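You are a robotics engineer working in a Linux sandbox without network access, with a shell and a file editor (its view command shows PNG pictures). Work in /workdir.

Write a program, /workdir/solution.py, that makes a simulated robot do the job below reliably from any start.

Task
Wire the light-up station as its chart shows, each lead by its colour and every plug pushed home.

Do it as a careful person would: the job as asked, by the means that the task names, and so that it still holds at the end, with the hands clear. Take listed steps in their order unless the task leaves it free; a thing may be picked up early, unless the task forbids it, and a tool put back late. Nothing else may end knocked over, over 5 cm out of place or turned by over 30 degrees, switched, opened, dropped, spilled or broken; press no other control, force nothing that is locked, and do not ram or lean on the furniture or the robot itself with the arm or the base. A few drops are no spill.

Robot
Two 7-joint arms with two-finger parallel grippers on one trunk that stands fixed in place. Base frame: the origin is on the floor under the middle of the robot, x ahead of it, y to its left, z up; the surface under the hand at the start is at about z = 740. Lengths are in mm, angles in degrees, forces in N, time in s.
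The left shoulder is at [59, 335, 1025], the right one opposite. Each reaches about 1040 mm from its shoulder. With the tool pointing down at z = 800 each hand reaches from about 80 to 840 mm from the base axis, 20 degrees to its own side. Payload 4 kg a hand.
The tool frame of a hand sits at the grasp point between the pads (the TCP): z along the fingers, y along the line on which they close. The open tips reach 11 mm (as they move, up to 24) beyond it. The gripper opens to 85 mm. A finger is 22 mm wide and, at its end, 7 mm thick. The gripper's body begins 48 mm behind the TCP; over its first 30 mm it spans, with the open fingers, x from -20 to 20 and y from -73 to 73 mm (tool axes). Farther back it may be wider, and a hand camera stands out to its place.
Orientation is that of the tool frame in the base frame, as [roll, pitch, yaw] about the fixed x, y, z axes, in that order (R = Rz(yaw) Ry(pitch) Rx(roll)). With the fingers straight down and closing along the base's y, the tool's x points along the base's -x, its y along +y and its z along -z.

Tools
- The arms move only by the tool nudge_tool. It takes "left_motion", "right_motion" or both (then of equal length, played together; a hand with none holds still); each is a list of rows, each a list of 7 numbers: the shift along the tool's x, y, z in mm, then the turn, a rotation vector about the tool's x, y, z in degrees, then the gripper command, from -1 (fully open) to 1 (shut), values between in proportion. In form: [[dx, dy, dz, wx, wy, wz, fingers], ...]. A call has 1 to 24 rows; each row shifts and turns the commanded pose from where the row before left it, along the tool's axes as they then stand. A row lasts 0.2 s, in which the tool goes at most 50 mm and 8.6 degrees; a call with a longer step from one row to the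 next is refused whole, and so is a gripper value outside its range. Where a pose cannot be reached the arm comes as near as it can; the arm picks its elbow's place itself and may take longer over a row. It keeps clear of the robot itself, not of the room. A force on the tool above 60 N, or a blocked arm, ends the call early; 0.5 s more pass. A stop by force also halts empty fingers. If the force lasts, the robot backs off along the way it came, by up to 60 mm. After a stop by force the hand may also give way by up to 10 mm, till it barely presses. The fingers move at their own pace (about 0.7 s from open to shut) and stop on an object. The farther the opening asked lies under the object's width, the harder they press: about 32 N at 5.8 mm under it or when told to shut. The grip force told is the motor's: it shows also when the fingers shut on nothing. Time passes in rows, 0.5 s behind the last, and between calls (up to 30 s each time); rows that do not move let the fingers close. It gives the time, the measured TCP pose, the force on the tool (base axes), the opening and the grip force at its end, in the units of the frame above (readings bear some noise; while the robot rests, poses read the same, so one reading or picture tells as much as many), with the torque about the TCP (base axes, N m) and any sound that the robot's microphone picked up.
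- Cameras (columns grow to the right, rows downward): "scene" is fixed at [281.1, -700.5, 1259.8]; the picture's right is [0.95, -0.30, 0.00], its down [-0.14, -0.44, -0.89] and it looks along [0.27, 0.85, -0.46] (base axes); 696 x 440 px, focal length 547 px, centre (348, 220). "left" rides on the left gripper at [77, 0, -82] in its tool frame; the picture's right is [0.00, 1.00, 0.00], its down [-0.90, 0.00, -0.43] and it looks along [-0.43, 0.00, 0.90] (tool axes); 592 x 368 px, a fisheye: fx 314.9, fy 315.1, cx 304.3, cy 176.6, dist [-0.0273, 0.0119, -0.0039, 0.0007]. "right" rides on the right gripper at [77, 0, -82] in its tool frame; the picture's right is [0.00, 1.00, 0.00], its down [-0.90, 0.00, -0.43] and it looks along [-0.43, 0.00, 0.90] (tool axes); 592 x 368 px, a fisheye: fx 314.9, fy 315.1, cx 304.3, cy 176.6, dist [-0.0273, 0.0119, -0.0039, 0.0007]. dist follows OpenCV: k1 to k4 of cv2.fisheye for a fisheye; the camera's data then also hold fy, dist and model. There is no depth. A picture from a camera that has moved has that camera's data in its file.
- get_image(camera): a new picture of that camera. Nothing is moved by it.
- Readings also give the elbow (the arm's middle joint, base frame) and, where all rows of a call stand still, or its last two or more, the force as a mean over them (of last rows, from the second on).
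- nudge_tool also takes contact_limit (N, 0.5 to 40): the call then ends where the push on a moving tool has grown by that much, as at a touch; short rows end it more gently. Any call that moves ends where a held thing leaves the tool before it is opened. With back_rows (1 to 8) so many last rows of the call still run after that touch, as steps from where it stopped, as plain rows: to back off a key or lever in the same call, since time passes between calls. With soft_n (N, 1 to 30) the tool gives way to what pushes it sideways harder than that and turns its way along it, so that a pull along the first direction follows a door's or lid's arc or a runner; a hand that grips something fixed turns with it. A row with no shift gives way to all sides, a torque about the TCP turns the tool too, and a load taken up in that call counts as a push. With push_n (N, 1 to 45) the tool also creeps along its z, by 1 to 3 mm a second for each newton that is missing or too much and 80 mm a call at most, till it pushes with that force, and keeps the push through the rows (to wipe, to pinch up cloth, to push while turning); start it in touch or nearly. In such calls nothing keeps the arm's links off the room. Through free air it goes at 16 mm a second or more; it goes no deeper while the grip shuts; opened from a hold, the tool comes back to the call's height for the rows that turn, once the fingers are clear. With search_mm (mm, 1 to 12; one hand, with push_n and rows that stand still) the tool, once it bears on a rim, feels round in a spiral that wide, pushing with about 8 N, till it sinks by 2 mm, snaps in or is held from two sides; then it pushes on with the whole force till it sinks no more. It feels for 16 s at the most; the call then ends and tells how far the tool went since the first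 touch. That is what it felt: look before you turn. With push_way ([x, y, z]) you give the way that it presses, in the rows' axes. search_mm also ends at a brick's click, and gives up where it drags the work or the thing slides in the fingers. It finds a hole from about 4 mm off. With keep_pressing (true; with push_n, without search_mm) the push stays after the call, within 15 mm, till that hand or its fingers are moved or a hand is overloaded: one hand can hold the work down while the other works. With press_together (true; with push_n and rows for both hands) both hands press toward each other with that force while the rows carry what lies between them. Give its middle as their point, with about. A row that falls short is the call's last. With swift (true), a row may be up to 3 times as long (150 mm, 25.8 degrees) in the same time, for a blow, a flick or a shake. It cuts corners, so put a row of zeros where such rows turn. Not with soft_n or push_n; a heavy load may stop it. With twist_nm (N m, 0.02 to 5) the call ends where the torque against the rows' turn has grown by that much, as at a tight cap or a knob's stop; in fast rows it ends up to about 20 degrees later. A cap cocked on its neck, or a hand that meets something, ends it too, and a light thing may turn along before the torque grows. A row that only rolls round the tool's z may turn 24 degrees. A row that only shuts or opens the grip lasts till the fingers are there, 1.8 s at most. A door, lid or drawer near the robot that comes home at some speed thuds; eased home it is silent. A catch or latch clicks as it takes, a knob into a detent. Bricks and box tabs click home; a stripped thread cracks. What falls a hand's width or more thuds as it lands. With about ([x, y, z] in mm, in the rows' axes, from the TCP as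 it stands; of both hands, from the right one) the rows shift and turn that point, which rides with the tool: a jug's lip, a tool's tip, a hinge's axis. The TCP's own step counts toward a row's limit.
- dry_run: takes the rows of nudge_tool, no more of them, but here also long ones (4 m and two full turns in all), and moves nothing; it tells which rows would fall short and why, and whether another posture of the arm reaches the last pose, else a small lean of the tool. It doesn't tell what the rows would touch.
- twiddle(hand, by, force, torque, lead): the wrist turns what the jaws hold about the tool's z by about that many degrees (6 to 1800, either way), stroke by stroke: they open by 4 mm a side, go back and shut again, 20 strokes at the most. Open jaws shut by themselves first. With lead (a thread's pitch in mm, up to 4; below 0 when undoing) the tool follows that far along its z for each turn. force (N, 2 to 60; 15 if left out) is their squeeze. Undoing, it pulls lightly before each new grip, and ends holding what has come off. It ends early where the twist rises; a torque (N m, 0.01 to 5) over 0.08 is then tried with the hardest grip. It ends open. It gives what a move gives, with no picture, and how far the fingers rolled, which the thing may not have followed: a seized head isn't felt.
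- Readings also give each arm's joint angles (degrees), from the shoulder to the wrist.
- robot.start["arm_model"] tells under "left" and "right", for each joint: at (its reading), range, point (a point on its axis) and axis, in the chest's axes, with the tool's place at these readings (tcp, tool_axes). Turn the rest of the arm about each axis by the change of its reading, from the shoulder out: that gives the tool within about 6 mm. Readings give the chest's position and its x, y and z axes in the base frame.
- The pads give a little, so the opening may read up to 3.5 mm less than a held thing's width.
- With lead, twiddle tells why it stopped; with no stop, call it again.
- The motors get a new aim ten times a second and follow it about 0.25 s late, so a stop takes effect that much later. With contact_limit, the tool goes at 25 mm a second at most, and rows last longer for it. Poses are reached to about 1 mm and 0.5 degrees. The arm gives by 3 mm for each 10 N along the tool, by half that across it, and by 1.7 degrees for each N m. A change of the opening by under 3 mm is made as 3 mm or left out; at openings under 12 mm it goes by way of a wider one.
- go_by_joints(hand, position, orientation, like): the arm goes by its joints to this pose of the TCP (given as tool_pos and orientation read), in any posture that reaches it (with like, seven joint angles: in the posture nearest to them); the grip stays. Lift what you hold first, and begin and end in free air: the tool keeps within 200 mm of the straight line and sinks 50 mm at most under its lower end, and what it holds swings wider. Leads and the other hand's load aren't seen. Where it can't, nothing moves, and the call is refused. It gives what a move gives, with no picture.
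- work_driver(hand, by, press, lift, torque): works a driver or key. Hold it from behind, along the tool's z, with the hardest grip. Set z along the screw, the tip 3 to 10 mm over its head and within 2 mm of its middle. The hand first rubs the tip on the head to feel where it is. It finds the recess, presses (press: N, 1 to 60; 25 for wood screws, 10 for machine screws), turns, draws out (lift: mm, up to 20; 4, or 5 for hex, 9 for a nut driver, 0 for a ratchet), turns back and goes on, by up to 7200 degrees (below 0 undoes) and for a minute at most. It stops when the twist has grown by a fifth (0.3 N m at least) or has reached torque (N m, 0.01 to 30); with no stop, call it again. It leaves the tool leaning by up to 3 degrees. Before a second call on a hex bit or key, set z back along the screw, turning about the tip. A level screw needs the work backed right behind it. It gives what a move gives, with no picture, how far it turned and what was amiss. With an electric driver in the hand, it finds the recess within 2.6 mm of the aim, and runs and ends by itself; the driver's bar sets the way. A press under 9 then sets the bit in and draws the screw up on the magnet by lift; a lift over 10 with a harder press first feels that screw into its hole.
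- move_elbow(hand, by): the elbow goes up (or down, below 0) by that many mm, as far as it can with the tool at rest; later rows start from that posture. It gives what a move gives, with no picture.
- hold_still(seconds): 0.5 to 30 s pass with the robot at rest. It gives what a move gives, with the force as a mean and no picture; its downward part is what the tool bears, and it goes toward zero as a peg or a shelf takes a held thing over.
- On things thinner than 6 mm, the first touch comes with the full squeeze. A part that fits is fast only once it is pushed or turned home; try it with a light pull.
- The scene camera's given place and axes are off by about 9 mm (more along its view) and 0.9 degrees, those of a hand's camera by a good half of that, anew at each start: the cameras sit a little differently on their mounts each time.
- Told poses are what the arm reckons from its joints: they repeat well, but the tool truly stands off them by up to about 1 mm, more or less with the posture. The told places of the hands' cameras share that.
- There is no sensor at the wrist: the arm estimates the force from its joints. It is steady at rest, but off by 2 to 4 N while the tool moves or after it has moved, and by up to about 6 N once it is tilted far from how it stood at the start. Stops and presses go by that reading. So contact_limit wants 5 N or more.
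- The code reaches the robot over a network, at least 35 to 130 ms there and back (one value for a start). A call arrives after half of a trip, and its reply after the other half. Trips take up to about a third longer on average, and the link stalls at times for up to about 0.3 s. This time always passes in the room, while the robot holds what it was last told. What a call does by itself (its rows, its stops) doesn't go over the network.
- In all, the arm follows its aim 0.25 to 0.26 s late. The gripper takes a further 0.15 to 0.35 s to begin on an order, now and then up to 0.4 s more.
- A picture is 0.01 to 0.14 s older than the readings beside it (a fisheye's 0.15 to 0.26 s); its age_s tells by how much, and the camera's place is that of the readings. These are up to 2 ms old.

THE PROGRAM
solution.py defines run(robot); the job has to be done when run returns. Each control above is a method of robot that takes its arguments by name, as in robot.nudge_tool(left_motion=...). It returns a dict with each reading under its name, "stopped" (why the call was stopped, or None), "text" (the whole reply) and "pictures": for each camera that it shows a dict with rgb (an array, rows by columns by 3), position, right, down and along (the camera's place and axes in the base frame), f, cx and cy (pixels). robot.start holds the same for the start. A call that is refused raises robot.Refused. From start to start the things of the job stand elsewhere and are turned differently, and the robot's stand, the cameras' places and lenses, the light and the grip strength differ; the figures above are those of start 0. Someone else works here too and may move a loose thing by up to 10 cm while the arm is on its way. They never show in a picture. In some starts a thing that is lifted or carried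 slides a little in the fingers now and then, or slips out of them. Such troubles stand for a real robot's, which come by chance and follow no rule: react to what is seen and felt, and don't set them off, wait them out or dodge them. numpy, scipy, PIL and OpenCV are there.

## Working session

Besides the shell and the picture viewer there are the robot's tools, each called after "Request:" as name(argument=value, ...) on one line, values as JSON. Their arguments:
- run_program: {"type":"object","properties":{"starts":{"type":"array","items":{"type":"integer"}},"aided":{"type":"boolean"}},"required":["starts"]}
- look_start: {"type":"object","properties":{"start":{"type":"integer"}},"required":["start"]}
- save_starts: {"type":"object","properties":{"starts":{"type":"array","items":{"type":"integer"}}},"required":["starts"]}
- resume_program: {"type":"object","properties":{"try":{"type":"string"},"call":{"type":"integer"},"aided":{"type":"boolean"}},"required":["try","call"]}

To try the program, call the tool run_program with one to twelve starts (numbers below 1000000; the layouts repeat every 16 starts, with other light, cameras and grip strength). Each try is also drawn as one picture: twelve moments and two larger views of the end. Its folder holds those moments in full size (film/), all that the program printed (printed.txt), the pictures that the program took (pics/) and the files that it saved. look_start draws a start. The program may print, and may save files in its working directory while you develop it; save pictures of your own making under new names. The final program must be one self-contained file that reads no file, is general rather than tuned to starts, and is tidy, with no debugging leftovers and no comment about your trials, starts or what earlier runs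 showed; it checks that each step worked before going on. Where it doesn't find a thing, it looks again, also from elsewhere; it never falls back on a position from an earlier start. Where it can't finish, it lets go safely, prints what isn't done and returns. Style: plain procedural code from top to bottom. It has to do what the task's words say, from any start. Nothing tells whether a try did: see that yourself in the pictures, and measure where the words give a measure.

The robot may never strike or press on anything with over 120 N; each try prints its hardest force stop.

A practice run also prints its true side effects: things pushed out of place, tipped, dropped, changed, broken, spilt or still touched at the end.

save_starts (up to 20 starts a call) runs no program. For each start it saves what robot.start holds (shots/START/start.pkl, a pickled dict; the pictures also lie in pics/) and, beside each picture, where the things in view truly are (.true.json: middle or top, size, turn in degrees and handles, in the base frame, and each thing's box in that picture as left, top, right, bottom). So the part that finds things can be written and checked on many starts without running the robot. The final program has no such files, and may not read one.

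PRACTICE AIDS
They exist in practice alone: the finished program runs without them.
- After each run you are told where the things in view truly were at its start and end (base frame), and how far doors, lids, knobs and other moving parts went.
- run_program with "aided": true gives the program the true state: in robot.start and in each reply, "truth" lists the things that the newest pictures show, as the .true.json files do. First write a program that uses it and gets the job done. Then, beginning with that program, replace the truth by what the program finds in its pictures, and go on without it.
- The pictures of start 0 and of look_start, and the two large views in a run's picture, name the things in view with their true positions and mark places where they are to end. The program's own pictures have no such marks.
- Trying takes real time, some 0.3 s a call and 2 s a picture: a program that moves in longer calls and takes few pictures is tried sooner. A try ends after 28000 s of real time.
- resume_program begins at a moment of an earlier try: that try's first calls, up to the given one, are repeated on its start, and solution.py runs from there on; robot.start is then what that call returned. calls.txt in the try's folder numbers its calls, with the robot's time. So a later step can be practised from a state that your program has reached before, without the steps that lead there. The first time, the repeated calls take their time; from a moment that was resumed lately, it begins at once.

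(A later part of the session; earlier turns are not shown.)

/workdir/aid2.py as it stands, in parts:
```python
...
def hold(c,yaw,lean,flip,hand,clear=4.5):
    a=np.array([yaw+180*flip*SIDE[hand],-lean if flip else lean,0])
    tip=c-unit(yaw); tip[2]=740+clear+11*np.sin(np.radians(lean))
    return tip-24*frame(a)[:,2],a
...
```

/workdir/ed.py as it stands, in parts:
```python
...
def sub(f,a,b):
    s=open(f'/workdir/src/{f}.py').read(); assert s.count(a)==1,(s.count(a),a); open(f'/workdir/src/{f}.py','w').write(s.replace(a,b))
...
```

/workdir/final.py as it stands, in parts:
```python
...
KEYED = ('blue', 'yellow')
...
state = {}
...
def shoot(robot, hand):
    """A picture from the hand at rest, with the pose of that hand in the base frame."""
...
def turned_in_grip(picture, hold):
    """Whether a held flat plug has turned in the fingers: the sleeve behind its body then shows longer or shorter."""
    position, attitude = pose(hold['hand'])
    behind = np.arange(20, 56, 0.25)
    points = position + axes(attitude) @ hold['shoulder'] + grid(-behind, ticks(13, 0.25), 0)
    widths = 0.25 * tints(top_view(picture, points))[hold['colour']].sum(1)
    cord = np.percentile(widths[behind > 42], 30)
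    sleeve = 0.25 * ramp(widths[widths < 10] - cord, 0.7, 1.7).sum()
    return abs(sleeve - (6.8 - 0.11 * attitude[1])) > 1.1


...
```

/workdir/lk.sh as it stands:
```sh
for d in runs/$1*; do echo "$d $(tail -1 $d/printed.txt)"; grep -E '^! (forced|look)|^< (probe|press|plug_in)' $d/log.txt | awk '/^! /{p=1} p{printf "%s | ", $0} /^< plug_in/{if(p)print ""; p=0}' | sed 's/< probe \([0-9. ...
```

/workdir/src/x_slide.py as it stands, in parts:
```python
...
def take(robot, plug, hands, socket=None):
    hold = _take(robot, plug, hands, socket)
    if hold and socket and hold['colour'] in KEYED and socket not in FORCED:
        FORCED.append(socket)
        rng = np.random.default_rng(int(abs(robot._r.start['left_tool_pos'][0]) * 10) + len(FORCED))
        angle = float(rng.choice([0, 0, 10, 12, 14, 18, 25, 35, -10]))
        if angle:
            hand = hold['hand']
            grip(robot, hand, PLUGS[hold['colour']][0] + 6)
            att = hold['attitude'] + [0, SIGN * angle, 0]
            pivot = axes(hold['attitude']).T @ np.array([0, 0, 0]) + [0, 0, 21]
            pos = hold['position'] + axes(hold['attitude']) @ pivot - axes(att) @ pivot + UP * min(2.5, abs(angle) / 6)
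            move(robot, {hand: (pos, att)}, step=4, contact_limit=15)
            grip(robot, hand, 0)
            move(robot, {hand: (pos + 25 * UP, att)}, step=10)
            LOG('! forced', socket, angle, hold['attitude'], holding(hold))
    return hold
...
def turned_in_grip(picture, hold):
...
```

Request:
run_program(starts=[8,1,2,6,9,13], aided=true)

```text
start 8: the program ran to its end; ended at 622 s after 431 calls; force stops 0; side effects: none; picture: runs/051_start8/film.png
truly, at the start (base frame, mm): red lead middle [607.0, 56.0, 743.0]; red plug middle [636.0, 256.0, 746.0], turned -8.0 degrees; red plug middle [570.0, -142.0, 748.0], turned 169.0 degrees; blue lead middle [576.0, -39.0, 742.0]; blue plug middle [567.0, 161.0, 745.0], turned 2.0 degrees; blue plug middle [584.0, -240.0, 745.0], turned -178.0 degrees; black lead middle [491.0, 41.0, 742.0]; black plug middle [475.0, 242.0, 746.0], turned 4.0 degrees; black plug middle [504.0, -160.0, 746.0], turned -176.0 degrees; yellow lead middle [470.0, -28.0, 742.0]; yellow plug middle [461.0, 175.0, 746.0], turned 2.0 degrees; yellow plug middle [476.0, -231.0, 746.0], turned -178.0 degrees; green lead middle [423.0, -36.0, 742.0]; green plug middle [413.0, 167.0, 745.0], turned 2.0 degrees; green plug middle [431.0, -239.0, 745.0], turned -178.0 degrees; brass guide plate middle [500.0, -445.0, 744.0], turned -86.0 degrees
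truly, at the end (base frame, mm): red lead middle [541.0, 119.0, 758.0]; red plug middle [646.0, 175.0, 776.0], turned -90.0 degrees; red plug middle [646.0, 66.0, 776.0], turned -90.0 degrees; blue lead middle [540.0, -96.0, 759.0]; blue plug middle [646.0, -66.0, 776.0], turned -90.0 degrees; blue plug middle [646.0, -130.0, 776.0], turned -89.0 degrees; black lead middle [540.0, 163.0, 759.0]; black plug middle [646.0, 217.0, 776.0], turned -90.0 degrees; black plug middle [646.0, 110.0, 776.0], turned -90.0 degrees; yellow lead middle [543.0, -97.0, 761.0]; yellow plug middle [648.0, -22.0, 776.0], turned -90.0 degrees; yellow plug middle [648.0, -172.0, 776.0], turned -90.0 degrees; green lead middle [567.0, -118.0, 769.0]; green plug middle [648.0, 22.0, 776.0], turned -90.0 degrees; green plug middle [649.0, -256.0, 776.0], turned -90.0 degrees; brass guide plate middle [500.0, -445.0, 744.0], turned -86.0 degrees
All five leads are plugged in.

start 1: the program ran to its end; ended at 472 s after 342 calls; force stops 0; side effects: none; picture: runs/051_start1/film.png
truly, at the start (base frame, mm): red lead middle [630.0, -17.0, 742.0]; red plug middle [637.0, 185.0, 746.0], turned -2.0 degrees; red plug middle [621.0, -218.0, 746.0], turned 178.0 degrees; blue lead middle [548.0, 16.0, 742.0]; blue plug middle [547.0, 217.0, 745.0], turned 0.0 degrees; blue plug middle [547.0, -185.0, 745.0], turned -180.0 degrees; black lead middle [515.0, -3.0, 742.0]; black plug middle [515.0, 199.0, 746.0], turned 0.0 degrees; black plug middle [514.0, -204.0, 746.0], turned 180.0 degrees; yellow lead middle [473.0, 48.0, 742.0]; yellow plug middle [475.0, 251.0, 746.0], turned -1.0 degrees; yellow plug middle [469.0, -155.0, 746.0], turned 179.0 degrees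; green lead middle [412.0, -38.0, 742.0]; green plug middle [422.0, 165.0, 745.0], turned -3.0 degrees; green plug middle [400.0, -241.0, 745.0], turned 177.0 degrees; brass guide plate middle [500.0, -445.0, 744.0], turned -86.0 degrees
truly, at the end (base frame, mm): red lead middle [541.0, 120.0, 757.0]; red plug middle [646.0, 175.0, 776.0], turned -90.0 degrees; red plug middle [646.0, 66.0, 776.0], turned -90.0 degrees; blue lead middle [541.0, -101.0, 758.0]; blue plug middle [646.0, -66.0, 776.0], turned -90.0 degrees; blue plug middle [646.0, -130.0, 776.0], turned -90.0 degrees; black lead middle [540.0, 163.0, 759.0]; black plug middle [646.0, 217.0, 776.0], turned -90.0 degrees; black plug middle [646.0, 110.0, 776.0], turned -90.0 degrees; yellow lead middle [543.0, -96.0, 760.0]; yellow plug middle [648.0, -22.0, 776.0], turned -90.0 degrees; yellow plug middle [648.0, -172.0, 776.0], turned -90.0 degrees; green lead middle [567.0, -117.0, 768.0]; green plug middle [648.0, 22.0, 776.0], turned -90.0 degrees; green plug middle [648.0, -256.0, 776.0], turned -90.0 degrees; brass guide plate middle [500.0, -445.0, 744.0], turned -86.0 degrees
All five leads are plugged in.

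start 2: the program ran to its end; ended at 638 s after 441 calls; force stops 0; side effects: none; picture: runs/051_start2/film.png
truly, at the start (base frame, mm): red lead middle [619.0, 96.0, 742.0]; red plug middle [606.0, 297.0, 746.0], turned 3.0 degrees; red plug middle [630.0, -105.0, 746.0], turned -177.0 degrees; blue lead middle [562.0, 81.0, 742.0]; blue plug middle [566.0, 282.0, 745.0], turned -1.0 degrees; blue plug middle [557.0, -120.0, 745.0], turned 179.0 degrees; black lead middle [505.0, 134.0, 742.0]; black plug middle [499.0, 335.0, 746.0], turned 2.0 degrees; black plug middle [510.0, -67.0, 746.0], turned -178.0 degrees; yellow lead middle [459.0, 105.0, 742.0]; yellow plug middle [458.0, 308.0, 746.0], turned 0.0 degrees; yellow plug middle [459.0, -98.0, 746.0], turned -180.0 degrees; green lead middle [415.0, 125.0, 742.0]; green plug middle [417.0, 328.0, 745.0], turned -1.0 degrees; green plug middle [411.0, -79.0, 745.0], turned 179.0 degrees; brass guide plate middle [500.0, -345.0, 744.0], turned -86.0 degrees
truly, at the end (base frame, mm): red lead middle [545.0, 202.0, 760.0]; red plug middle [646.0, 275.0, 776.0], turned -90.0 degrees; red plug middle [646.0, 166.0, 775.0], turned -89.0 degrees; blue lead middle [554.0, 24.0, 766.0]; blue plug middle [646.0, 34.0, 776.0], turned -91.0 degrees; blue plug middle [646.0, -30.0, 776.0], turned -90.0 degrees; black lead middle [540.0, 265.0, 759.0]; black plug middle [646.0, 317.0, 776.0], turned -90.0 degrees; black plug middle [646.0, 210.0, 776.0], turned -90.0 degrees; yellow lead middle [545.0, 12.0, 761.0]; yellow plug middle [648.0, 78.0, 776.0], turned -90.0 degrees; yellow plug middle [648.0, -72.0, 776.0], turned -90.0 degrees; green lead middle [568.0, -11.0, 772.0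]; green plug middle [648.0, 122.0, 776.0], turned -90.0 degrees; green plug middle [648.0, -156.0, 776.0], turned -91.0 degrees; brass guide plate middle [500.0, -345.0, 744.0], turned -86.0 degrees
All five leads are plugged in.

start 6: the program ran to its end; ended at 591 s after 412 calls; force stops 0; side effects: none; picture: runs/051_start6/film.png
truly, at the start (base frame, mm): red lead middle [620.0, -43.0, 742.0]; red plug middle [631.0, 158.0, 746.0], turned -4.0 degrees; red plug middle [607.0, -244.0, 746.0], turned 176.0 degrees; blue lead middle [536.0, 51.0, 742.0]; blue plug middle [505.0, 249.0, 745.0], turned 15.0 degrees; blue plug middle [562.0, -148.0, 745.0], turned -171.0 degrees; black lead middle [511.0, -29.0, 742.0]; black plug middle [508.0, 172.0, 746.0], turned 2.0 degrees; black plug middle [511.0, -230.0, 746.0], turned -180.0 degrees; yellow lead middle [468.0, -41.0, 742.0]; yellow plug middle [459.0, 162.0, 746.0], turned 2.0 degrees; yellow plug middle [475.0, -244.0, 746.0], turned -178.0 degrees; green lead middle [428.0, 15.0, 742.0]; green plug middle [411.0, 217.0, 745.0], turned 4.0 degrees; green plug middle [443.0, -188.0, 745.0], turned -176.0 degrees; brass guide plate middle [500.0, -445.0, 744.0], turned -86.0 degrees
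truly, at the end (base frame, mm): red lead middle [541.0, 118.0, 757.0]; red plug middle [646.0, 175.0, 776.0], turned -90.0 degrees; red plug middle [646.0, 66.0, 776.0], turned -90.0 degrees; blue lead middle [540.0, -94.0, 760.0]; blue plug middle [646.0, -66.0, 776.0], turned -91.0 degrees; blue plug middle [646.0, -130.0, 776.0], turned -90.0 degrees; black lead middle [540.0, 163.0, 759.0]; black plug middle [646.0, 217.0, 776.0], turned -90.0 degrees; black plug middle [646.0, 110.0, 776.0], turned -90.0 degrees; yellow lead middle [543.0, -95.0, 762.0]; yellow plug middle [648.0, -22.0, 776.0], turned -90.0 degrees; yellow plug middle [648.0, -172.0, 776.0], turned -90.0 degrees; green lead middle [567.0, -118.0, 769.0]; green plug middle [648.0, 22.0, 776.0], turned -90.0 degrees; green plug middle [648.0, -256.0, 776.0], turned -90.0 degrees; brass guide plate middle [500.0, -445.0, 744.0], turned -86.0 degrees
All five leads are plugged in.

start 9: the program ran to its end; ended at 506 s after 360 calls; force stops 0; side effects: none; picture: runs/051_start9/film.png
truly, at the start (base frame, mm): red lead middle [606.0, -73.0, 742.0]; red plug middle [613.0, 128.0, 746.0], turned -2.0 degrees; red plug middle [597.0, -274.0, 746.0], turned 178.0 degrees; blue lead middle [552.0, -81.0, 742.0]; blue plug middle [553.0, 120.0, 745.0], turned -1.0 degrees; blue plug middle [549.0, -282.0, 745.0], turned 179.0 degrees; black lead middle [511.0, -47.0, 742.0]; black plug middle [511.0, 154.0, 746.0], turned 0.0 degrees; black plug middle [511.0, -249.0, 746.0], turned -180.0 degrees; yellow lead middle [478.0, -52.0, 742.0]; yellow plug middle [478.0, 151.0, 746.0], turned 0.0 degrees; yellow plug middle [476.0, -255.0, 746.0], turned 180.0 degrees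; green lead middle [430.0, -1.0, 742.0]; green plug middle [446.0, 202.0, 745.0], turned -5.0 degrees; green plug middle [413.0, -204.0, 745.0], turned 175.0 degrees; brass guide plate middle [500.0, -495.0, 744.0], turned -86.0 degrees
truly, at the end (base frame, mm): red lead middle [541.0, 70.0, 758.0]; red plug middle [646.0, 125.0, 776.0], turned -90.0 degrees; red plug middle [646.0, 16.0, 776.0], turned -90.0 degrees; blue lead middle [540.0, -144.0, 756.0]; blue plug middle [646.0, -115.0, 775.0], turned -90.0 degrees; blue plug middle [646.0, -180.0, 776.0], turned -88.0 degrees; black lead middle [540.0, 114.0, 758.0]; black plug middle [646.0, 167.0, 775.0], turned -90.0 degrees; black plug middle [646.0, 60.0, 776.0], turned -90.0 degrees; yellow lead middle [543.0, -147.0, 759.0]; yellow plug middle [648.0, -72.0, 776.0], turned -90.0 degrees; yellow plug middle [648.0, -222.0, 776.0], turned -90.0 degrees; green lead middle [567.0, -167.0, 767.0]; green plug middle [648.0, -28.0, 776.0], turned -90.0 degrees; green plug middle [649.0, -306.0, 776.0], turned -90.0 degrees; brass guide plate middle [500.0, -495.0, 744.0], turned -86.0 degrees
All five leads are plugged in.

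start 13: the program ran to its end; ended at 555 s after 400 calls; force stops 0; side effects: none; picture: runs/051_start13/film.png
truly, at the start (base frame, mm): red lead middle [620.0, 8.0, 742.0]; red plug middle [617.0, 210.0, 746.0], turned 1.0 degrees; red plug middle [622.0, -193.0, 746.0], turned -179.0 degrees; blue lead middle [549.0, -36.0, 742.0]; blue plug middle [549.0, 165.0, 745.0], turned 0.0 degrees; blue plug middle [547.0, -237.0, 745.0], turned 180.0 degrees; black lead middle [505.0, 54.0, 742.0]; black plug middle [501.0, 255.0, 746.0], turned 1.0 degrees; black plug middle [507.0, -148.0, 746.0], turned -179.0 degrees; yellow lead middle [469.0, -11.0, 742.0]; yellow plug middle [466.0, 192.0, 746.0], turned 1.0 degrees; yellow plug middle [471.0, -214.0, 746.0], turned -179.0 degrees; green lead middle [420.0, 3.0, 742.0]; green plug middle [406.0, 206.0, 745.0], turned 4.0 degrees; green plug middle [432.0, -201.0, 745.0], turned -176.0 degrees
truly, at the end (base frame, mm): red lead middle [540.0, 120.0, 758.0]; red plug middle [646.0, 175.0, 776.0], turned -90.0 degrees; red plug middle [646.0, 66.0, 776.0], turned -91.0 degrees; blue lead middle [540.0, -98.0, 759.0]; blue plug middle [646.0, -66.0, 776.0], turned -90.0 degrees; blue plug middle [646.0, -130.0, 776.0], turned -89.0 degrees; black lead middle [540.0, 164.0, 759.0]; black plug middle [646.0, 217.0, 776.0], turned -90.0 degrees; black plug middle [646.0, 110.0, 776.0], turned -90.0 degrees; yellow lead middle [543.0, -98.0, 761.0]; yellow plug middle [648.0, -22.0, 776.0], turned -90.0 degrees; yellow plug middle [648.0, -172.0, 776.0], turned -90.0 degrees; green lead middle [567.0, -117.0, 768.0]; green plug middle [648.0, 22.0, 776.0], turned -90.0 degrees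; green plug middle [649.0, -256.0, 776.0], turned -90.0 degrees; brass guide plate middle [500.0, -445.0, 744.0], turned -86.0 degrees
All five leads are plugged in.
```

```bash
cd /workdir && cp sol_039.py solution.py; sh lk.sh 051
```

```text
runs/051_start1 All five leads are plugged in.
gen VIDEO lean 0 tilt 0 dev 0.13 False | pr 7.36 | press True  True | 
jig VIDEO lean 10 tilt 18 dev 2.57 True  False | 
jig VIDEO lean 0 tilt 0 dev 0.02 False | pr 11.0 | press True  True | 
gen DATA lean 0 tilt 13 dev 1.75 True  False | 
jig DATA lean 0 tilt 10 dev 0.68 False | pr 8.48 | press True  True | 
gen DATA lean 0 tilt 0 dev 0.07 False | pr 11.3 | press True  True | 
runs/051_start13 All five leads are plugged in.
gen VIDEO lean 0 tilt -10 dev -1.58 True  False | 
jig VIDEO lean 10 tilt 25 dev 3.65 True  False | 
gen VIDEO lean 0 tilt 3 dev 0.33 False | pr 6.43 | press True  True | 
jig VIDEO lean 0 tilt 0 dev -0.38 False | pr 8.99 | press True  True | 
gen DATA lean 0 tilt -10 dev -1.52 True  False | 
jig DATA lean 0 tilt -10 dev -1.88 True  False | 
gen DATA lean 0 tilt 0 dev -0.01 False | pr 14.8 | press True  True | 
jig DATA lean 0 tilt 0 dev 0.02 False | pr 11.6 | press True  True | 
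runs/051_start2 All five leads are plugged in.
gen VIDEO lean 0 tilt 18 dev 1.79 True  False | 
jig VIDEO lean 0 tilt 12 dev 1.31 True  False | 
jig VIDEO lean 0 tilt -15 dev 2.25 True  False | 
gen VIDEO lean 0 tilt 0 dev -0.1 False | pr 11.1 | press True  True | 
gen DATA lean 0 tilt 18 dev 1.64 True  False | 
jig DATA lean 0 tilt 33 dev 2.22 True  False | 
gen DATA lean 0 tilt 0 dev -0.49 False | pr 14.6 | press True  True | 
jig DATA lean 0 tilt 0 dev -0.07 False | pr 14.9 | press True  True | 
runs/051_start6 All five leads are plugged in.
gen VIDEO lean 0 tilt 0 dev 0.26 False | pr 6.45 | press True  True | 
jig VIDEO lean 10 tilt 4 dev 1.17 True  False | 
jig VIDEO lean 0 tilt -2 dev -0.05 False | pr 6.77 | press True  True | 
gen DATA lean 0 tilt 25 dev 2.15 True  False | 
jig DATA lean 0 tilt 0 dev -0.03 False | pr 14.6 | press True  True | 
gen DATA lean 0 tilt 3 dev 0.33 False | pr 14.1 | press True  True | 
runs/051_start8 All five leads are plugged in.
gen VIDEO lean 0 tilt 12 dev 1.26 True  False | 
jig VIDEO lean 10 tilt 18 dev 2.93 True  False | 
gen VIDEO lean 0 tilt -4 dev -0.49 False | pr 9.69 | press True  True | 
jig VIDEO lean 0 tilt 0 dev -0.07 False | pr 10.7 | press True  True | 
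gen DATA lean 0 tilt 25 dev 2.35 True  False | 
jig DATA lean 0 tilt -10 dev -2.01 True  False | 
gen DATA lean 0 tilt 0 dev -0.19 False | pr 15.0 | press True  True | 
jig DATA lean 0 tilt 0 dev -0.17 False | pr 12.5 | press True  True | 
runs/051_start9 All five leads are plugged in.
gen VIDEO lean 0 tilt 12 dev 1.06 False | pr 5.28 | press True  True | 
jig VIDEO lean 10 tilt 18 dev 2.5 True  False | 
jig VIDEO lean 0 tilt 4 dev 0.35 False | pr 5.66 | press True  True | 
gen DATA lean 0 tilt 12 dev 1.16 True  False | 
jig DATA lean 10 tilt 13 dev 1.91 True  False | 
gen DATA lean 0 tilt 0 dev -0.23 False | pr 14.6 | press True  True | 
jig DATA lean 0 tilt 0 dev -0.36 False | pr 10.3 | press True  True | 
```

```bash
cd /workdir && sed "s/hold\['colour'\] in KEYED and socket not in FORCED/hold['colour'] not in KEYED and socket not in FORCED/; s/rng.choice(\[0, 0, 10, 12, 14, 18, 25, 35, -10\])/rng.choice([0, 0, 0, 10, 14, 18, 25])/" src/x_slide.py > src/x_slide2.py && cat >> src/x_slide2.py <<'E'
_needs = needs_new_grip
def needs_new_grip(robot, hold):
    if hold['colour'] not in KEYED and not hold.get('looked') and not hold['square'][0]:
        hold['looked'] = True
        state['now'] = hold
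        turned_in_grip(held(robot, hold), hold)
    return _needs(robot, hold)
def held(robot, hold):
    return shoot(robot, hold['hand'])
E
cat final.py src/dev.py src/x_slide2.py > solution.py && python3 -c "import solution"
```

```text
(no output)
```

Request:
run_program(starts=[0,4,7,11,14,17], aided=true)

```text
start 0: the program ran to its end; ended at 468 s after 354 calls; force stops 0; side effects: none; picture: runs/052_start0/film.png
truly, at the start (base frame, mm): red lead middle [613.0, -26.0, 742.0]; red plug middle [619.0, 176.0, 746.0], turned -2.0 degrees; red plug middle [607.0, -227.0, 746.0], turned 178.0 degrees; blue lead middle [532.0, -34.0, 744.0]; blue plug middle [537.0, 166.0, 746.0], turned -4.0 degrees; blue plug middle [527.0, -235.0, 745.0], turned 176.0 degrees; black lead middle [541.0, 62.0, 742.0]; black plug middle [598.0, 252.0, 746.0], turned -13.0 degrees; black plug middle [505.0, -134.0, 746.0], turned 179.0 degrees; yellow lead middle [466.0, 35.0, 742.0]; yellow plug middle [462.0, 238.0, 746.0], turned 1.0 degrees; yellow plug middle [469.0, -168.0, 746.0], turned -179.0 degrees; green lead middle [419.0, 46.0, 742.0]; green plug middle [401.0, 249.0, 745.0], turned 5.0 degrees; green plug middle [435.0, -157.0, 745.0], turned -175.0 degrees; brass guide plate middle [500.0, -445.0, 744.0], turned -86.0 degrees
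truly, at the end (base frame, mm): red lead middle [541.0, 119.0, 759.0]; red plug middle [646.0, 175.0, 776.0], turned -90.0 degrees; red plug middle [646.0, 66.0, 776.0], turned -90.0 degrees; blue lead middle [540.0, -96.0, 758.0]; blue plug middle [646.0, -66.0, 776.0], turned -91.0 degrees; blue plug middle [646.0, -130.0, 776.0], turned -89.0 degrees; black lead middle [540.0, 163.0, 759.0]; black plug middle [646.0, 217.0, 776.0], turned -90.0 degrees; black plug middle [646.0, 110.0, 776.0], turned -90.0 degrees; yellow lead middle [543.0, -95.0, 760.0]; yellow plug middle [648.0, -22.0, 776.0], turned -90.0 degrees; yellow plug middle [648.0, -172.0, 776.0], turned -90.0 degrees; green lead middle [569.0, -107.0, 768.0]; green plug middle [648.0, 22.0, 776.0], turned -90.0 degrees; green plug middle [648.0, -256.0, 776.0], turned -105.0 degrees; brass guide plate middle [500.0, -445.0, 744.0], turned -86.0 degrees
All five leads are plugged in.

start 4: the program ran to its end; ended at 754 s after 554 calls; force stops 0; side effects: none; picture: runs/052_start4/film.png
truly, at the start (base frame, mm): red lead middle [580.0, 59.0, 742.0]; red plug middle [551.0, 258.0, 746.0], turned 8.0 degrees; red plug middle [605.0, -140.0, 746.0], turned -175.0 degrees; blue lead middle [566.0, -8.0, 743.0]; blue plug middle [580.0, 191.0, 746.0], turned -12.0 degrees; blue plug middle [575.0, -209.0, 745.0], turned -179.0 degrees; black lead middle [498.0, -55.0, 742.0]; black plug middle [487.0, 146.0, 746.0], turned 3.0 degrees; black plug middle [508.0, -256.0, 746.0], turned -177.0 degrees; yellow lead middle [464.0, 53.0, 742.0]; yellow plug middle [460.0, 256.0, 746.0], turned 1.0 degrees; yellow plug middle [467.0, -150.0, 746.0], turned -179.0 degrees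; green lead middle [405.0, 27.0, 742.0]; green plug middle [401.0, 231.0, 745.0], turned 1.0 degrees; green plug middle [408.0, -176.0, 745.0], turned -179.0 degrees; brass guide plate middle [500.0, -445.0, 744.0], turned -86.0 degrees
truly, at the end (base frame, mm): red lead middle [546.0, 97.0, 757.0]; red plug middle [646.0, 175.0, 776.0], turned -89.0 degrees; red plug middle [646.0, 66.0, 776.0], turned -90.0 degrees; blue lead middle [540.0, -95.0, 758.0]; blue plug middle [646.0, -66.0, 776.0], turned -90.0 degrees; blue plug middle [646.0, -130.0, 776.0], turned -90.0 degrees; black lead middle [544.0, 185.0, 761.0]; black plug middle [646.0, 217.0, 776.0], turned -90.0 degrees; black plug middle [646.0, 110.0, 776.0], turned -88.0 degrees; yellow lead middle [543.0, -99.0, 760.0]; yellow plug middle [648.0, -22.0, 776.0], turned -90.0 degrees; yellow plug middle [648.0, -172.0, 776.0], turned -90.0 degrees; green lead middle [567.0, -118.0, 768.0]; green plug middle [648.0, 22.0, 776.0], turned -90.0 degrees; green plug middle [648.0, -256.0, 776.0], turned -90.0 degrees; brass guide plate middle [500.0, -445.0, 744.0], turned -86.0 degrees
All five leads are plugged in.

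start 7: the program ran to its end; ended at 627 s after 456 calls; force stops 0; side effects: none; picture: runs/052_start7/film.png
truly, at the start (base frame, mm): red lead middle [611.0, 32.0, 742.0]; red plug middle [595.0, 233.0, 746.0], turned 4.0 degrees; red plug middle [626.0, -169.0, 746.0], turned -176.0 degrees; blue lead middle [559.0, 40.0, 742.0]; blue plug middle [559.0, 241.0, 745.0], turned 0.0 degrees; blue plug middle [557.0, -161.0, 745.0], turned 180.0 degrees; black lead middle [509.0, 34.0, 742.0]; black plug middle [501.0, 235.0, 746.0], turned 2.0 degrees; black plug middle [515.0, -167.0, 746.0], turned -178.0 degrees; yellow lead middle [474.0, -4.0, 744.0]; yellow plug middle [463.0, 198.0, 746.0], turned -1.0 degrees; yellow plug middle [471.0, -206.0, 746.0], turned 176.0 degrees; green lead middle [467.0, -38.0, 742.0]; green plug middle [429.0, 161.0, 745.0], turned 2.0 degrees; green plug middle [516.0, -235.0, 745.0], turned -167.0 degrees; brass guide plate middle [500.0, -445.0, 744.0], turned -86.0 degrees
truly, at the end (base frame, mm): red lead middle [541.0, 120.0, 757.0]; red plug middle [646.0, 175.0, 776.0], turned -90.0 degrees; red plug middle [646.0, 66.0, 776.0], turned -90.0 degrees; blue lead middle [540.0, -96.0, 758.0]; blue plug middle [646.0, -65.0, 776.0], turned -90.0 degrees; blue plug middle [646.0, -130.0, 776.0], turned -90.0 degrees; black lead middle [540.0, 161.0, 758.0]; black plug middle [646.0, 217.0, 776.0], turned -90.0 degrees; black plug middle [646.0, 110.0, 775.0], turned -90.0 degrees; yellow lead middle [543.0, -97.0, 760.0]; yellow plug middle [648.0, -22.0, 776.0], turned -90.0 degrees; yellow plug middle [648.0, -172.0, 776.0], turned -90.0 degrees; green lead middle [567.0, -117.0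, 767.0]; green plug middle [648.0, 22.0, 776.0], turned -90.0 degrees; green plug middle [648.0, -256.0, 776.0], turned -90.0 degrees; brass guide plate middle [500.0, -445.0, 744.0], turned -86.0 degrees
All five leads are plugged in.

start 11: the program ran to its end; ended at 587 s after 417 calls; force stops 0; side effects: none; picture: runs/052_start11/film.png
truly, at the start (base frame, mm): red lead middle [595.0, 56.0, 742.0]; red plug middle [595.0, 257.0, 746.0], turned 0.0 degrees; red plug middle [594.0, -145.0, 746.0], turned 180.0 degrees; blue lead middle [559.0, -37.0, 742.0]; blue plug middle [555.0, 164.0, 745.0], turned 1.0 degrees; blue plug middle [561.0, -238.0, 745.0], turned -179.0 degrees; black lead middle [509.0, 18.0, 742.0]; black plug middle [504.0, 219.0, 746.0], turned 1.0 degrees; black plug middle [512.0, -184.0, 746.0], turned -179.0 degrees; yellow lead middle [460.0, -22.0, 742.0]; yellow plug middle [455.0, 180.0, 746.0], turned 1.0 degrees; yellow plug middle [463.0, -225.0, 746.0], turned -179.0 degrees; green lead middle [422.0, -18.0, 742.0]; green plug middle [410.0, 185.0, 745.0], turned 3.0 degrees; green plug middle [433.0, -221.0, 745.0], turned -177.0 degrees; brass guide plate middle [500.0, -445.0, 744.0], turned -86.0 degrees
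truly, at the end (base frame, mm): red lead middle [541.0, 121.0, 758.0]; red plug middle [646.0, 175.0, 776.0], turned -90.0 degrees; red plug middle [646.0, 66.0, 776.0], turned -90.0 degrees; blue lead middle [540.0, -97.0, 758.0]; blue plug middle [646.0, -66.0, 776.0], turned -90.0 degrees; blue plug middle [646.0, -130.0, 776.0], turned -89.0 degrees; black lead middle [542.0, 169.0, 763.0]; black plug middle [646.0, 217.0, 776.0], turned -90.0 degrees; black plug middle [646.0, 110.0, 775.0], turned -175.0 degrees; yellow lead middle [543.0, -98.0, 760.0]; yellow plug middle [648.0, -22.0, 776.0], turned -90.0 degrees; yellow plug middle [648.0, -172.0, 776.0], turned -90.0 degrees; green lead middle [567.0, -117.0, 767.0]; green plug middle [648.0, 22.0, 776.0], turned -90.0 degrees; green plug middle [648.0, -256.0, 776.0], turned -90.0 degrees; brass guide plate middle [500.0, -445.0, 744.0], turned -86.0 degrees
All five leads are plugged in.

start 14: the program ran to its end; ended at 661 s after 492 calls; force stops 0; side effects: none; picture: runs/052_start14/film.png
truly, at the start (base frame, mm): red lead middle [626.0, 6.0, 742.0]; red plug middle [612.0, 206.0, 746.0], turned 6.0 degrees; red plug middle [636.0, -195.0, 746.0], turned -177.0 degrees; blue lead middle [604.0, -92.0, 742.0]; blue plug middle [609.0, 109.0, 745.0], turned -2.0 degrees; blue plug middle [596.0, -293.0, 745.0], turned 178.0 degrees; black lead middle [556.0, 9.0, 742.0]; black plug middle [545.0, 210.0, 746.0], turned 3.0 degrees; black plug middle [564.0, -192.0, 746.0], turned -177.0 degrees; yellow lead middle [473.0, -33.0, 742.0]; yellow plug middle [478.0, 170.0, 746.0], turned -2.0 degrees; yellow plug middle [466.0, -236.0, 746.0], turned 178.0 degrees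; green lead middle [428.0, -1.0, 742.0]; green plug middle [446.0, 202.0, 745.0], turned -5.0 degrees; green plug middle [408.0, -203.0, 745.0], turned 175.0 degrees; brass guide plate middle [500.0, -495.0, 744.0], turned -86.0 degrees
truly, at the end (base frame, mm): red lead middle [540.0, 70.0, 757.0]; red plug middle [645.0, 125.0, 775.0], turned -90.0 degrees; red plug middle [646.0, 16.0, 776.0], turned -90.0 degrees; blue lead middle [540.0, -147.0, 756.0]; blue plug middle [646.0, -116.0, 776.0], turned -90.0 degrees; blue plug middle [646.0, -180.0, 776.0], turned -90.0 degrees; black lead middle [540.0, 112.0, 758.0]; black plug middle [646.0, 167.0, 776.0], turned -90.0 degrees; black plug middle [645.0, 60.0, 775.0], turned -90.0 degrees; yellow lead middle [543.0, -148.0, 760.0]; yellow plug middle [648.0, -72.0, 776.0], turned -90.0 degrees; yellow plug middle [648.0, -222.0, 776.0], turned -90.0 degrees; green lead middle [570.0, -168.0, 759.0]; green plug middle [648.0, -28.0, 776.0], turned -87.0 degrees; green plug middle [648.0, -306.0, 775.0], turned -108.0 degrees; brass guide plate middle [500.0, -495.0, 744.0], turned -86.0 degrees
All five leads are plugged in.

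start 17: the program ran to its end; ended at 853 s after 614 calls; force stops 0; side effects: none; picture: runs/052_start17/film.png
truly, at the start (base frame, mm): red lead middle [630.0, -17.0, 742.0]; red plug middle [637.0, 185.0, 746.0], turned -2.0 degrees; red plug middle [621.0, -218.0, 746.0], turned 178.0 degrees; blue lead middle [548.0, 16.0, 742.0]; blue plug middle [547.0, 217.0, 745.0], turned 0.0 degrees; blue plug middle [547.0, -185.0, 745.0], turned -180.0 degrees; black lead middle [515.0, -3.0, 742.0]; black plug middle [515.0, 199.0, 746.0], turned 0.0 degrees; black plug middle [514.0, -204.0, 746.0], turned 180.0 degrees; yellow lead middle [473.0, 48.0, 742.0]; yellow plug middle [475.0, 251.0, 746.0], turned -1.0 degrees; yellow plug middle [469.0, -155.0, 746.0], turned 179.0 degrees; green lead middle [412.0, -38.0, 742.0]; green plug middle [422.0, 165.0, 745.0], turned -3.0 degrees; green plug middle [400.0, -241.0, 745.0], turned 177.0 degrees; brass guide plate middle [500.0, -445.0, 744.0], turned -86.0 degrees
truly, at the end (base frame, mm): red lead middle [544.0, 122.0, 753.0]; red plug middle [646.0, 176.0, 775.0], turned -91.0 degrees; red plug middle [646.0, 66.0, 776.0], turned -90.0 degrees; blue lead middle [540.0, -95.0, 758.0]; blue plug middle [646.0, -66.0, 776.0], turned -90.0 degrees; blue plug middle [646.0, -130.0, 776.0], turned -90.0 degrees; black lead middle [546.0, 138.0, 759.0]; black plug middle [646.0, 217.0, 776.0], turned -62.0 degrees; black plug middle [646.0, 110.0, 775.0], turned -89.0 degrees; yellow lead middle [543.0, -99.0, 760.0]; yellow plug middle [648.0, -22.0, 776.0], turned -90.0 degrees; yellow plug middle [648.0, -172.0, 776.0], turned -90.0 degrees; green lead middle [567.0, -127.0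, 768.0]; green plug middle [648.0, 22.0, 776.0], turned -81.0 degrees; green plug middle [649.0, -256.0, 776.0], turned -90.0 degrees; brass guide plate middle [500.0, -445.0, 744.0], turned -86.0 degrees
All five leads are plugged in.
```

```bash
cd /workdir && cp sol_039.py solution.py; sh lk.sh 052 | grep -vE '(VIDEO|DATA) lean .* False \| pr [0-9.]* \| press True'
```

```text
runs/052_start0 All five leads are plugged in.
supply LED lean 0 tilt 0 dev 0.89 False | pr 10.5 | press True  True | 
jig LAMP lean 10 tilt 0 dev 1.19 True | pr 11.0 | press True  True | 
supply 3V lean 0 tilt 0 dev 0.73 False | pr 8.47 | press True  True | 
jig LOGIC lean 10 tilt 0 dev 3.18 True | pr 8.35 | press True  True | 
gen SYNC lean 0 tilt 25 dev 3.89 True | pr 3.27 | press False | pr 18.5 | press False  False | 
jig SYNC lean 0 tilt 0 dev 1.13 True | pr 16.0 | press True  True | 
runs/052_start11 All five leads are plugged in.
supply LED lean 0 tilt 0 dev 0.94 False | pr 10.4 | press True  True | 
jig LAMP lean 10 tilt 0 dev 0.88 False | pr 8.49 | press True  True | 
supply 3V lean 0 tilt 0 dev 0.09 False | pr 11.4 | press True  True | 
jig LOGIC lean 10 tilt 26 dev 3.61 True | pr 2.35 | pr 2.15 | pr 2.55 | pr 2.35 | pr 2.34 | pr 2.45 | pr 2.65 | pr 2.55 | pr 2.64 | pr 2.65 | pr 2.64 | pr 2.75 | press False  False | 
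jig LOGIC lean 0 tilt 9 dev -2.01 True | pr 2.96 | pr 2.76 | pr 6.56 | press True  True | 
gen SYNC lean 0 tilt 15 dev 3.63 True | pr 2.52 | pr 2.32 | pr 5.92 | press True  True | 
jig SYNC lean 0 tilt 1 dev 1.31 True | pr 11.2 | press True  True | 
runs/052_start14 All five leads are plugged in.
supply LED lean 0 tilt 18 dev 2.85 True | pr 2.82 | pr 2.62 | pr 5.72 | press False | pr 7.02 | press True  True | 
jig LAMP lean 0 tilt 0 dev 0.87 False | pr 10.9 | press True  True | 
supply 3V lean 0 tilt 0 dev 0.95 False | pr 11.3 | press True  True | 
jig LOGIC lean 10 tilt 14 dev 2.03 True | pr 4.33 | press True  True | 
gen SYNC lean 0 tilt 18 dev 3.88 True | pr 3.39 | press False | pr 16.4 | press False  False | 
jig SYNC lean 0 tilt 25 dev 3.39 True | pr 3.22 | press False | pr 19.7 | press False  False | 
jig SYNC lean 0 tilt 0 dev 13.61 True | pr 12.8 | press True  True | 
runs/052_start17 All five leads are plugged in.
supply LED lean 0 tilt 0 dev 0.89 False | pr 6.32 | press True  True | 
jig LAMP lean 10 tilt 0 dev 1.4 True | pr 12.4 | press True  True | 
supply 3V lean 0 tilt 25 dev 2.94 True | pr 2.60 | pr 2.60 | pr 2.40 | pr 2.50 | pr 2.70 | pr 2.60 | pr 2.30 | pr 2.50 | pr 2.80 | pr 2.50 | pr 2.70 | pr 2.50 | press False  False | 
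jig LOGIC lean 10 tilt 14 dev 2.84 True | pr 6.40 | press True  True | 
gen SYNC lean 0 tilt 0 dev 1.17 True | pr 17.1 | press True  True | 
jig SYNC lean 0 tilt 25 dev 3.43 True | pr 3.38 | press False | pr 19.0 | press False  False | 
jig SYNC lean 0 tilt 0 dev 13.57 True | pr 17.1 | press True  True | 
runs/052_start4 All five leads are plugged in.
supply LED lean 0 tilt 25 dev 3.58 True | pr 2.38 | pr 2.28 | pr 2.48 | pr 2.27 | pr 2.58 | pr 2.38 | pr 5.18 | press False | pr 5.97 | press False  False | 
jig LAMP lean 10 tilt 0 dev 0.99 False | pr 12.4 | press True  True | 
supply 3V lean 0 tilt 0 dev 1.14 True | pr 11.4 | press True  True | 
jig LOGIC lean 10 tilt 25 dev 5.48 True | pr 2.09 | pr 2.10 | pr 2.30 | pr 2.20 | pr 2.09 | pr 2.20 | pr 2.39 | pr 2.30 | pr 2.19 | pr 2.30 | pr 2.19 | pr 2.30 | press False  False | 
jig LOGIC lean 0 tilt 0 dev -2.05 True | pr 12.4 | press True  True | 
gen SYNC lean 0 tilt 0 dev 1.42 True | pr 12.8 | press True  True | 
jig SYNC lean 0 tilt 18 dev 3.87 True | pr 2.24 | pr 2.34 | pr 2.14 | pr 1.94 | pr 2.34 | pr 2.14 | pr 5.04 | press False | pr 12.5 | press False  False | 
jig SYNC lean 0 tilt 0 dev 1.19 True | pr 16.1 | press True  True | 
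runs/052_start7 All five leads are plugged in.
supply LED lean 0 tilt 0 dev 0.96 False | pr 11.9 | press True  True | 
jig LAMP lean 10 tilt 0 dev 1.34 True | pr 9.37 | press True  True | 
jig VIDEO lean 10 tilt 6 dev 1.47 True  False | 
supply 3V lean 0 tilt 4 dev 0.91 False | pr 10.9 | press True  True | 
jig LOGIC lean 10 tilt 19 dev 3.1 True | pr 2.03 | pr 1.83 | pr 2.03 | pr 1.93 | pr 1.93 | pr 2.13 | pr 3.83 | press False | pr 6.33 | press False  False | 
jig LOGIC lean 0 tilt 4 dev 4.0 True | pr 7.06 | press True  True | 
gen SYNC lean 0 tilt 0 dev 1.19 True | pr 3.28 | press True  True | 
jig SYNC lean 0 tilt 0 dev 1.59 True | pr 15.5 | press True  True | 
```

```bash
cd /workdir && python3 - <<'E'
from ed import *
sub('b_see',"    return abs(sleeve - (6.8 - 0.11 * attitude[1])) > 1.1\n","    lean = attitude[1]\n    return abs(sleeve - (6.8 - 0.11 * lean)) > 1.1 + 0.04 * lean\n")
E
sh mk.sh; cat src/x_drop.py; cat final.py src/dev.py src/x_drop.py > solution.py && python3 -c "import solution"
```

```text
_carry = carry
def carry(robot, goals, step=25):
    if 'rng' not in DEV:
        DEV['rng'] = np.random.default_rng(int(np.asarray(robot._r.start['pictures']['scene']['rgb']).sum())); DEV['c'] = 0
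        DEV['at'] = set(DEV['rng'].choice(34, 3, replace=False).tolist())
    DEV['c'] += 1
    live = [g for g in goals if holding(g[0])]
    if DEV['c'] - 1 in DEV['at'] and live:
        part = DEV['rng'].uniform(0.2, 1)
        mid = [(h, state[h['hand']]['aim'][0] + part * (np.array(p) - state[h['hand']]['aim'][0]), state[h['hand']]['aim'][1] + part * (np.array(a) - state[h['hand']]['aim'][1])) for h, p, a in live]
        _carry(robot, mid, step)
        h = live[DEV['rng'].integers(len(live))][0]
        LOG('! DROP', h['hand'][0], h['colour'], h['socket'], np.round(pose(h['hand'])[0]).astype(int))
        grip(robot, h['hand'], 34); robot.hold_still(seconds=0.5); grip(robot, h['hand'], 0)
    _carry(robot, goals, step)
```

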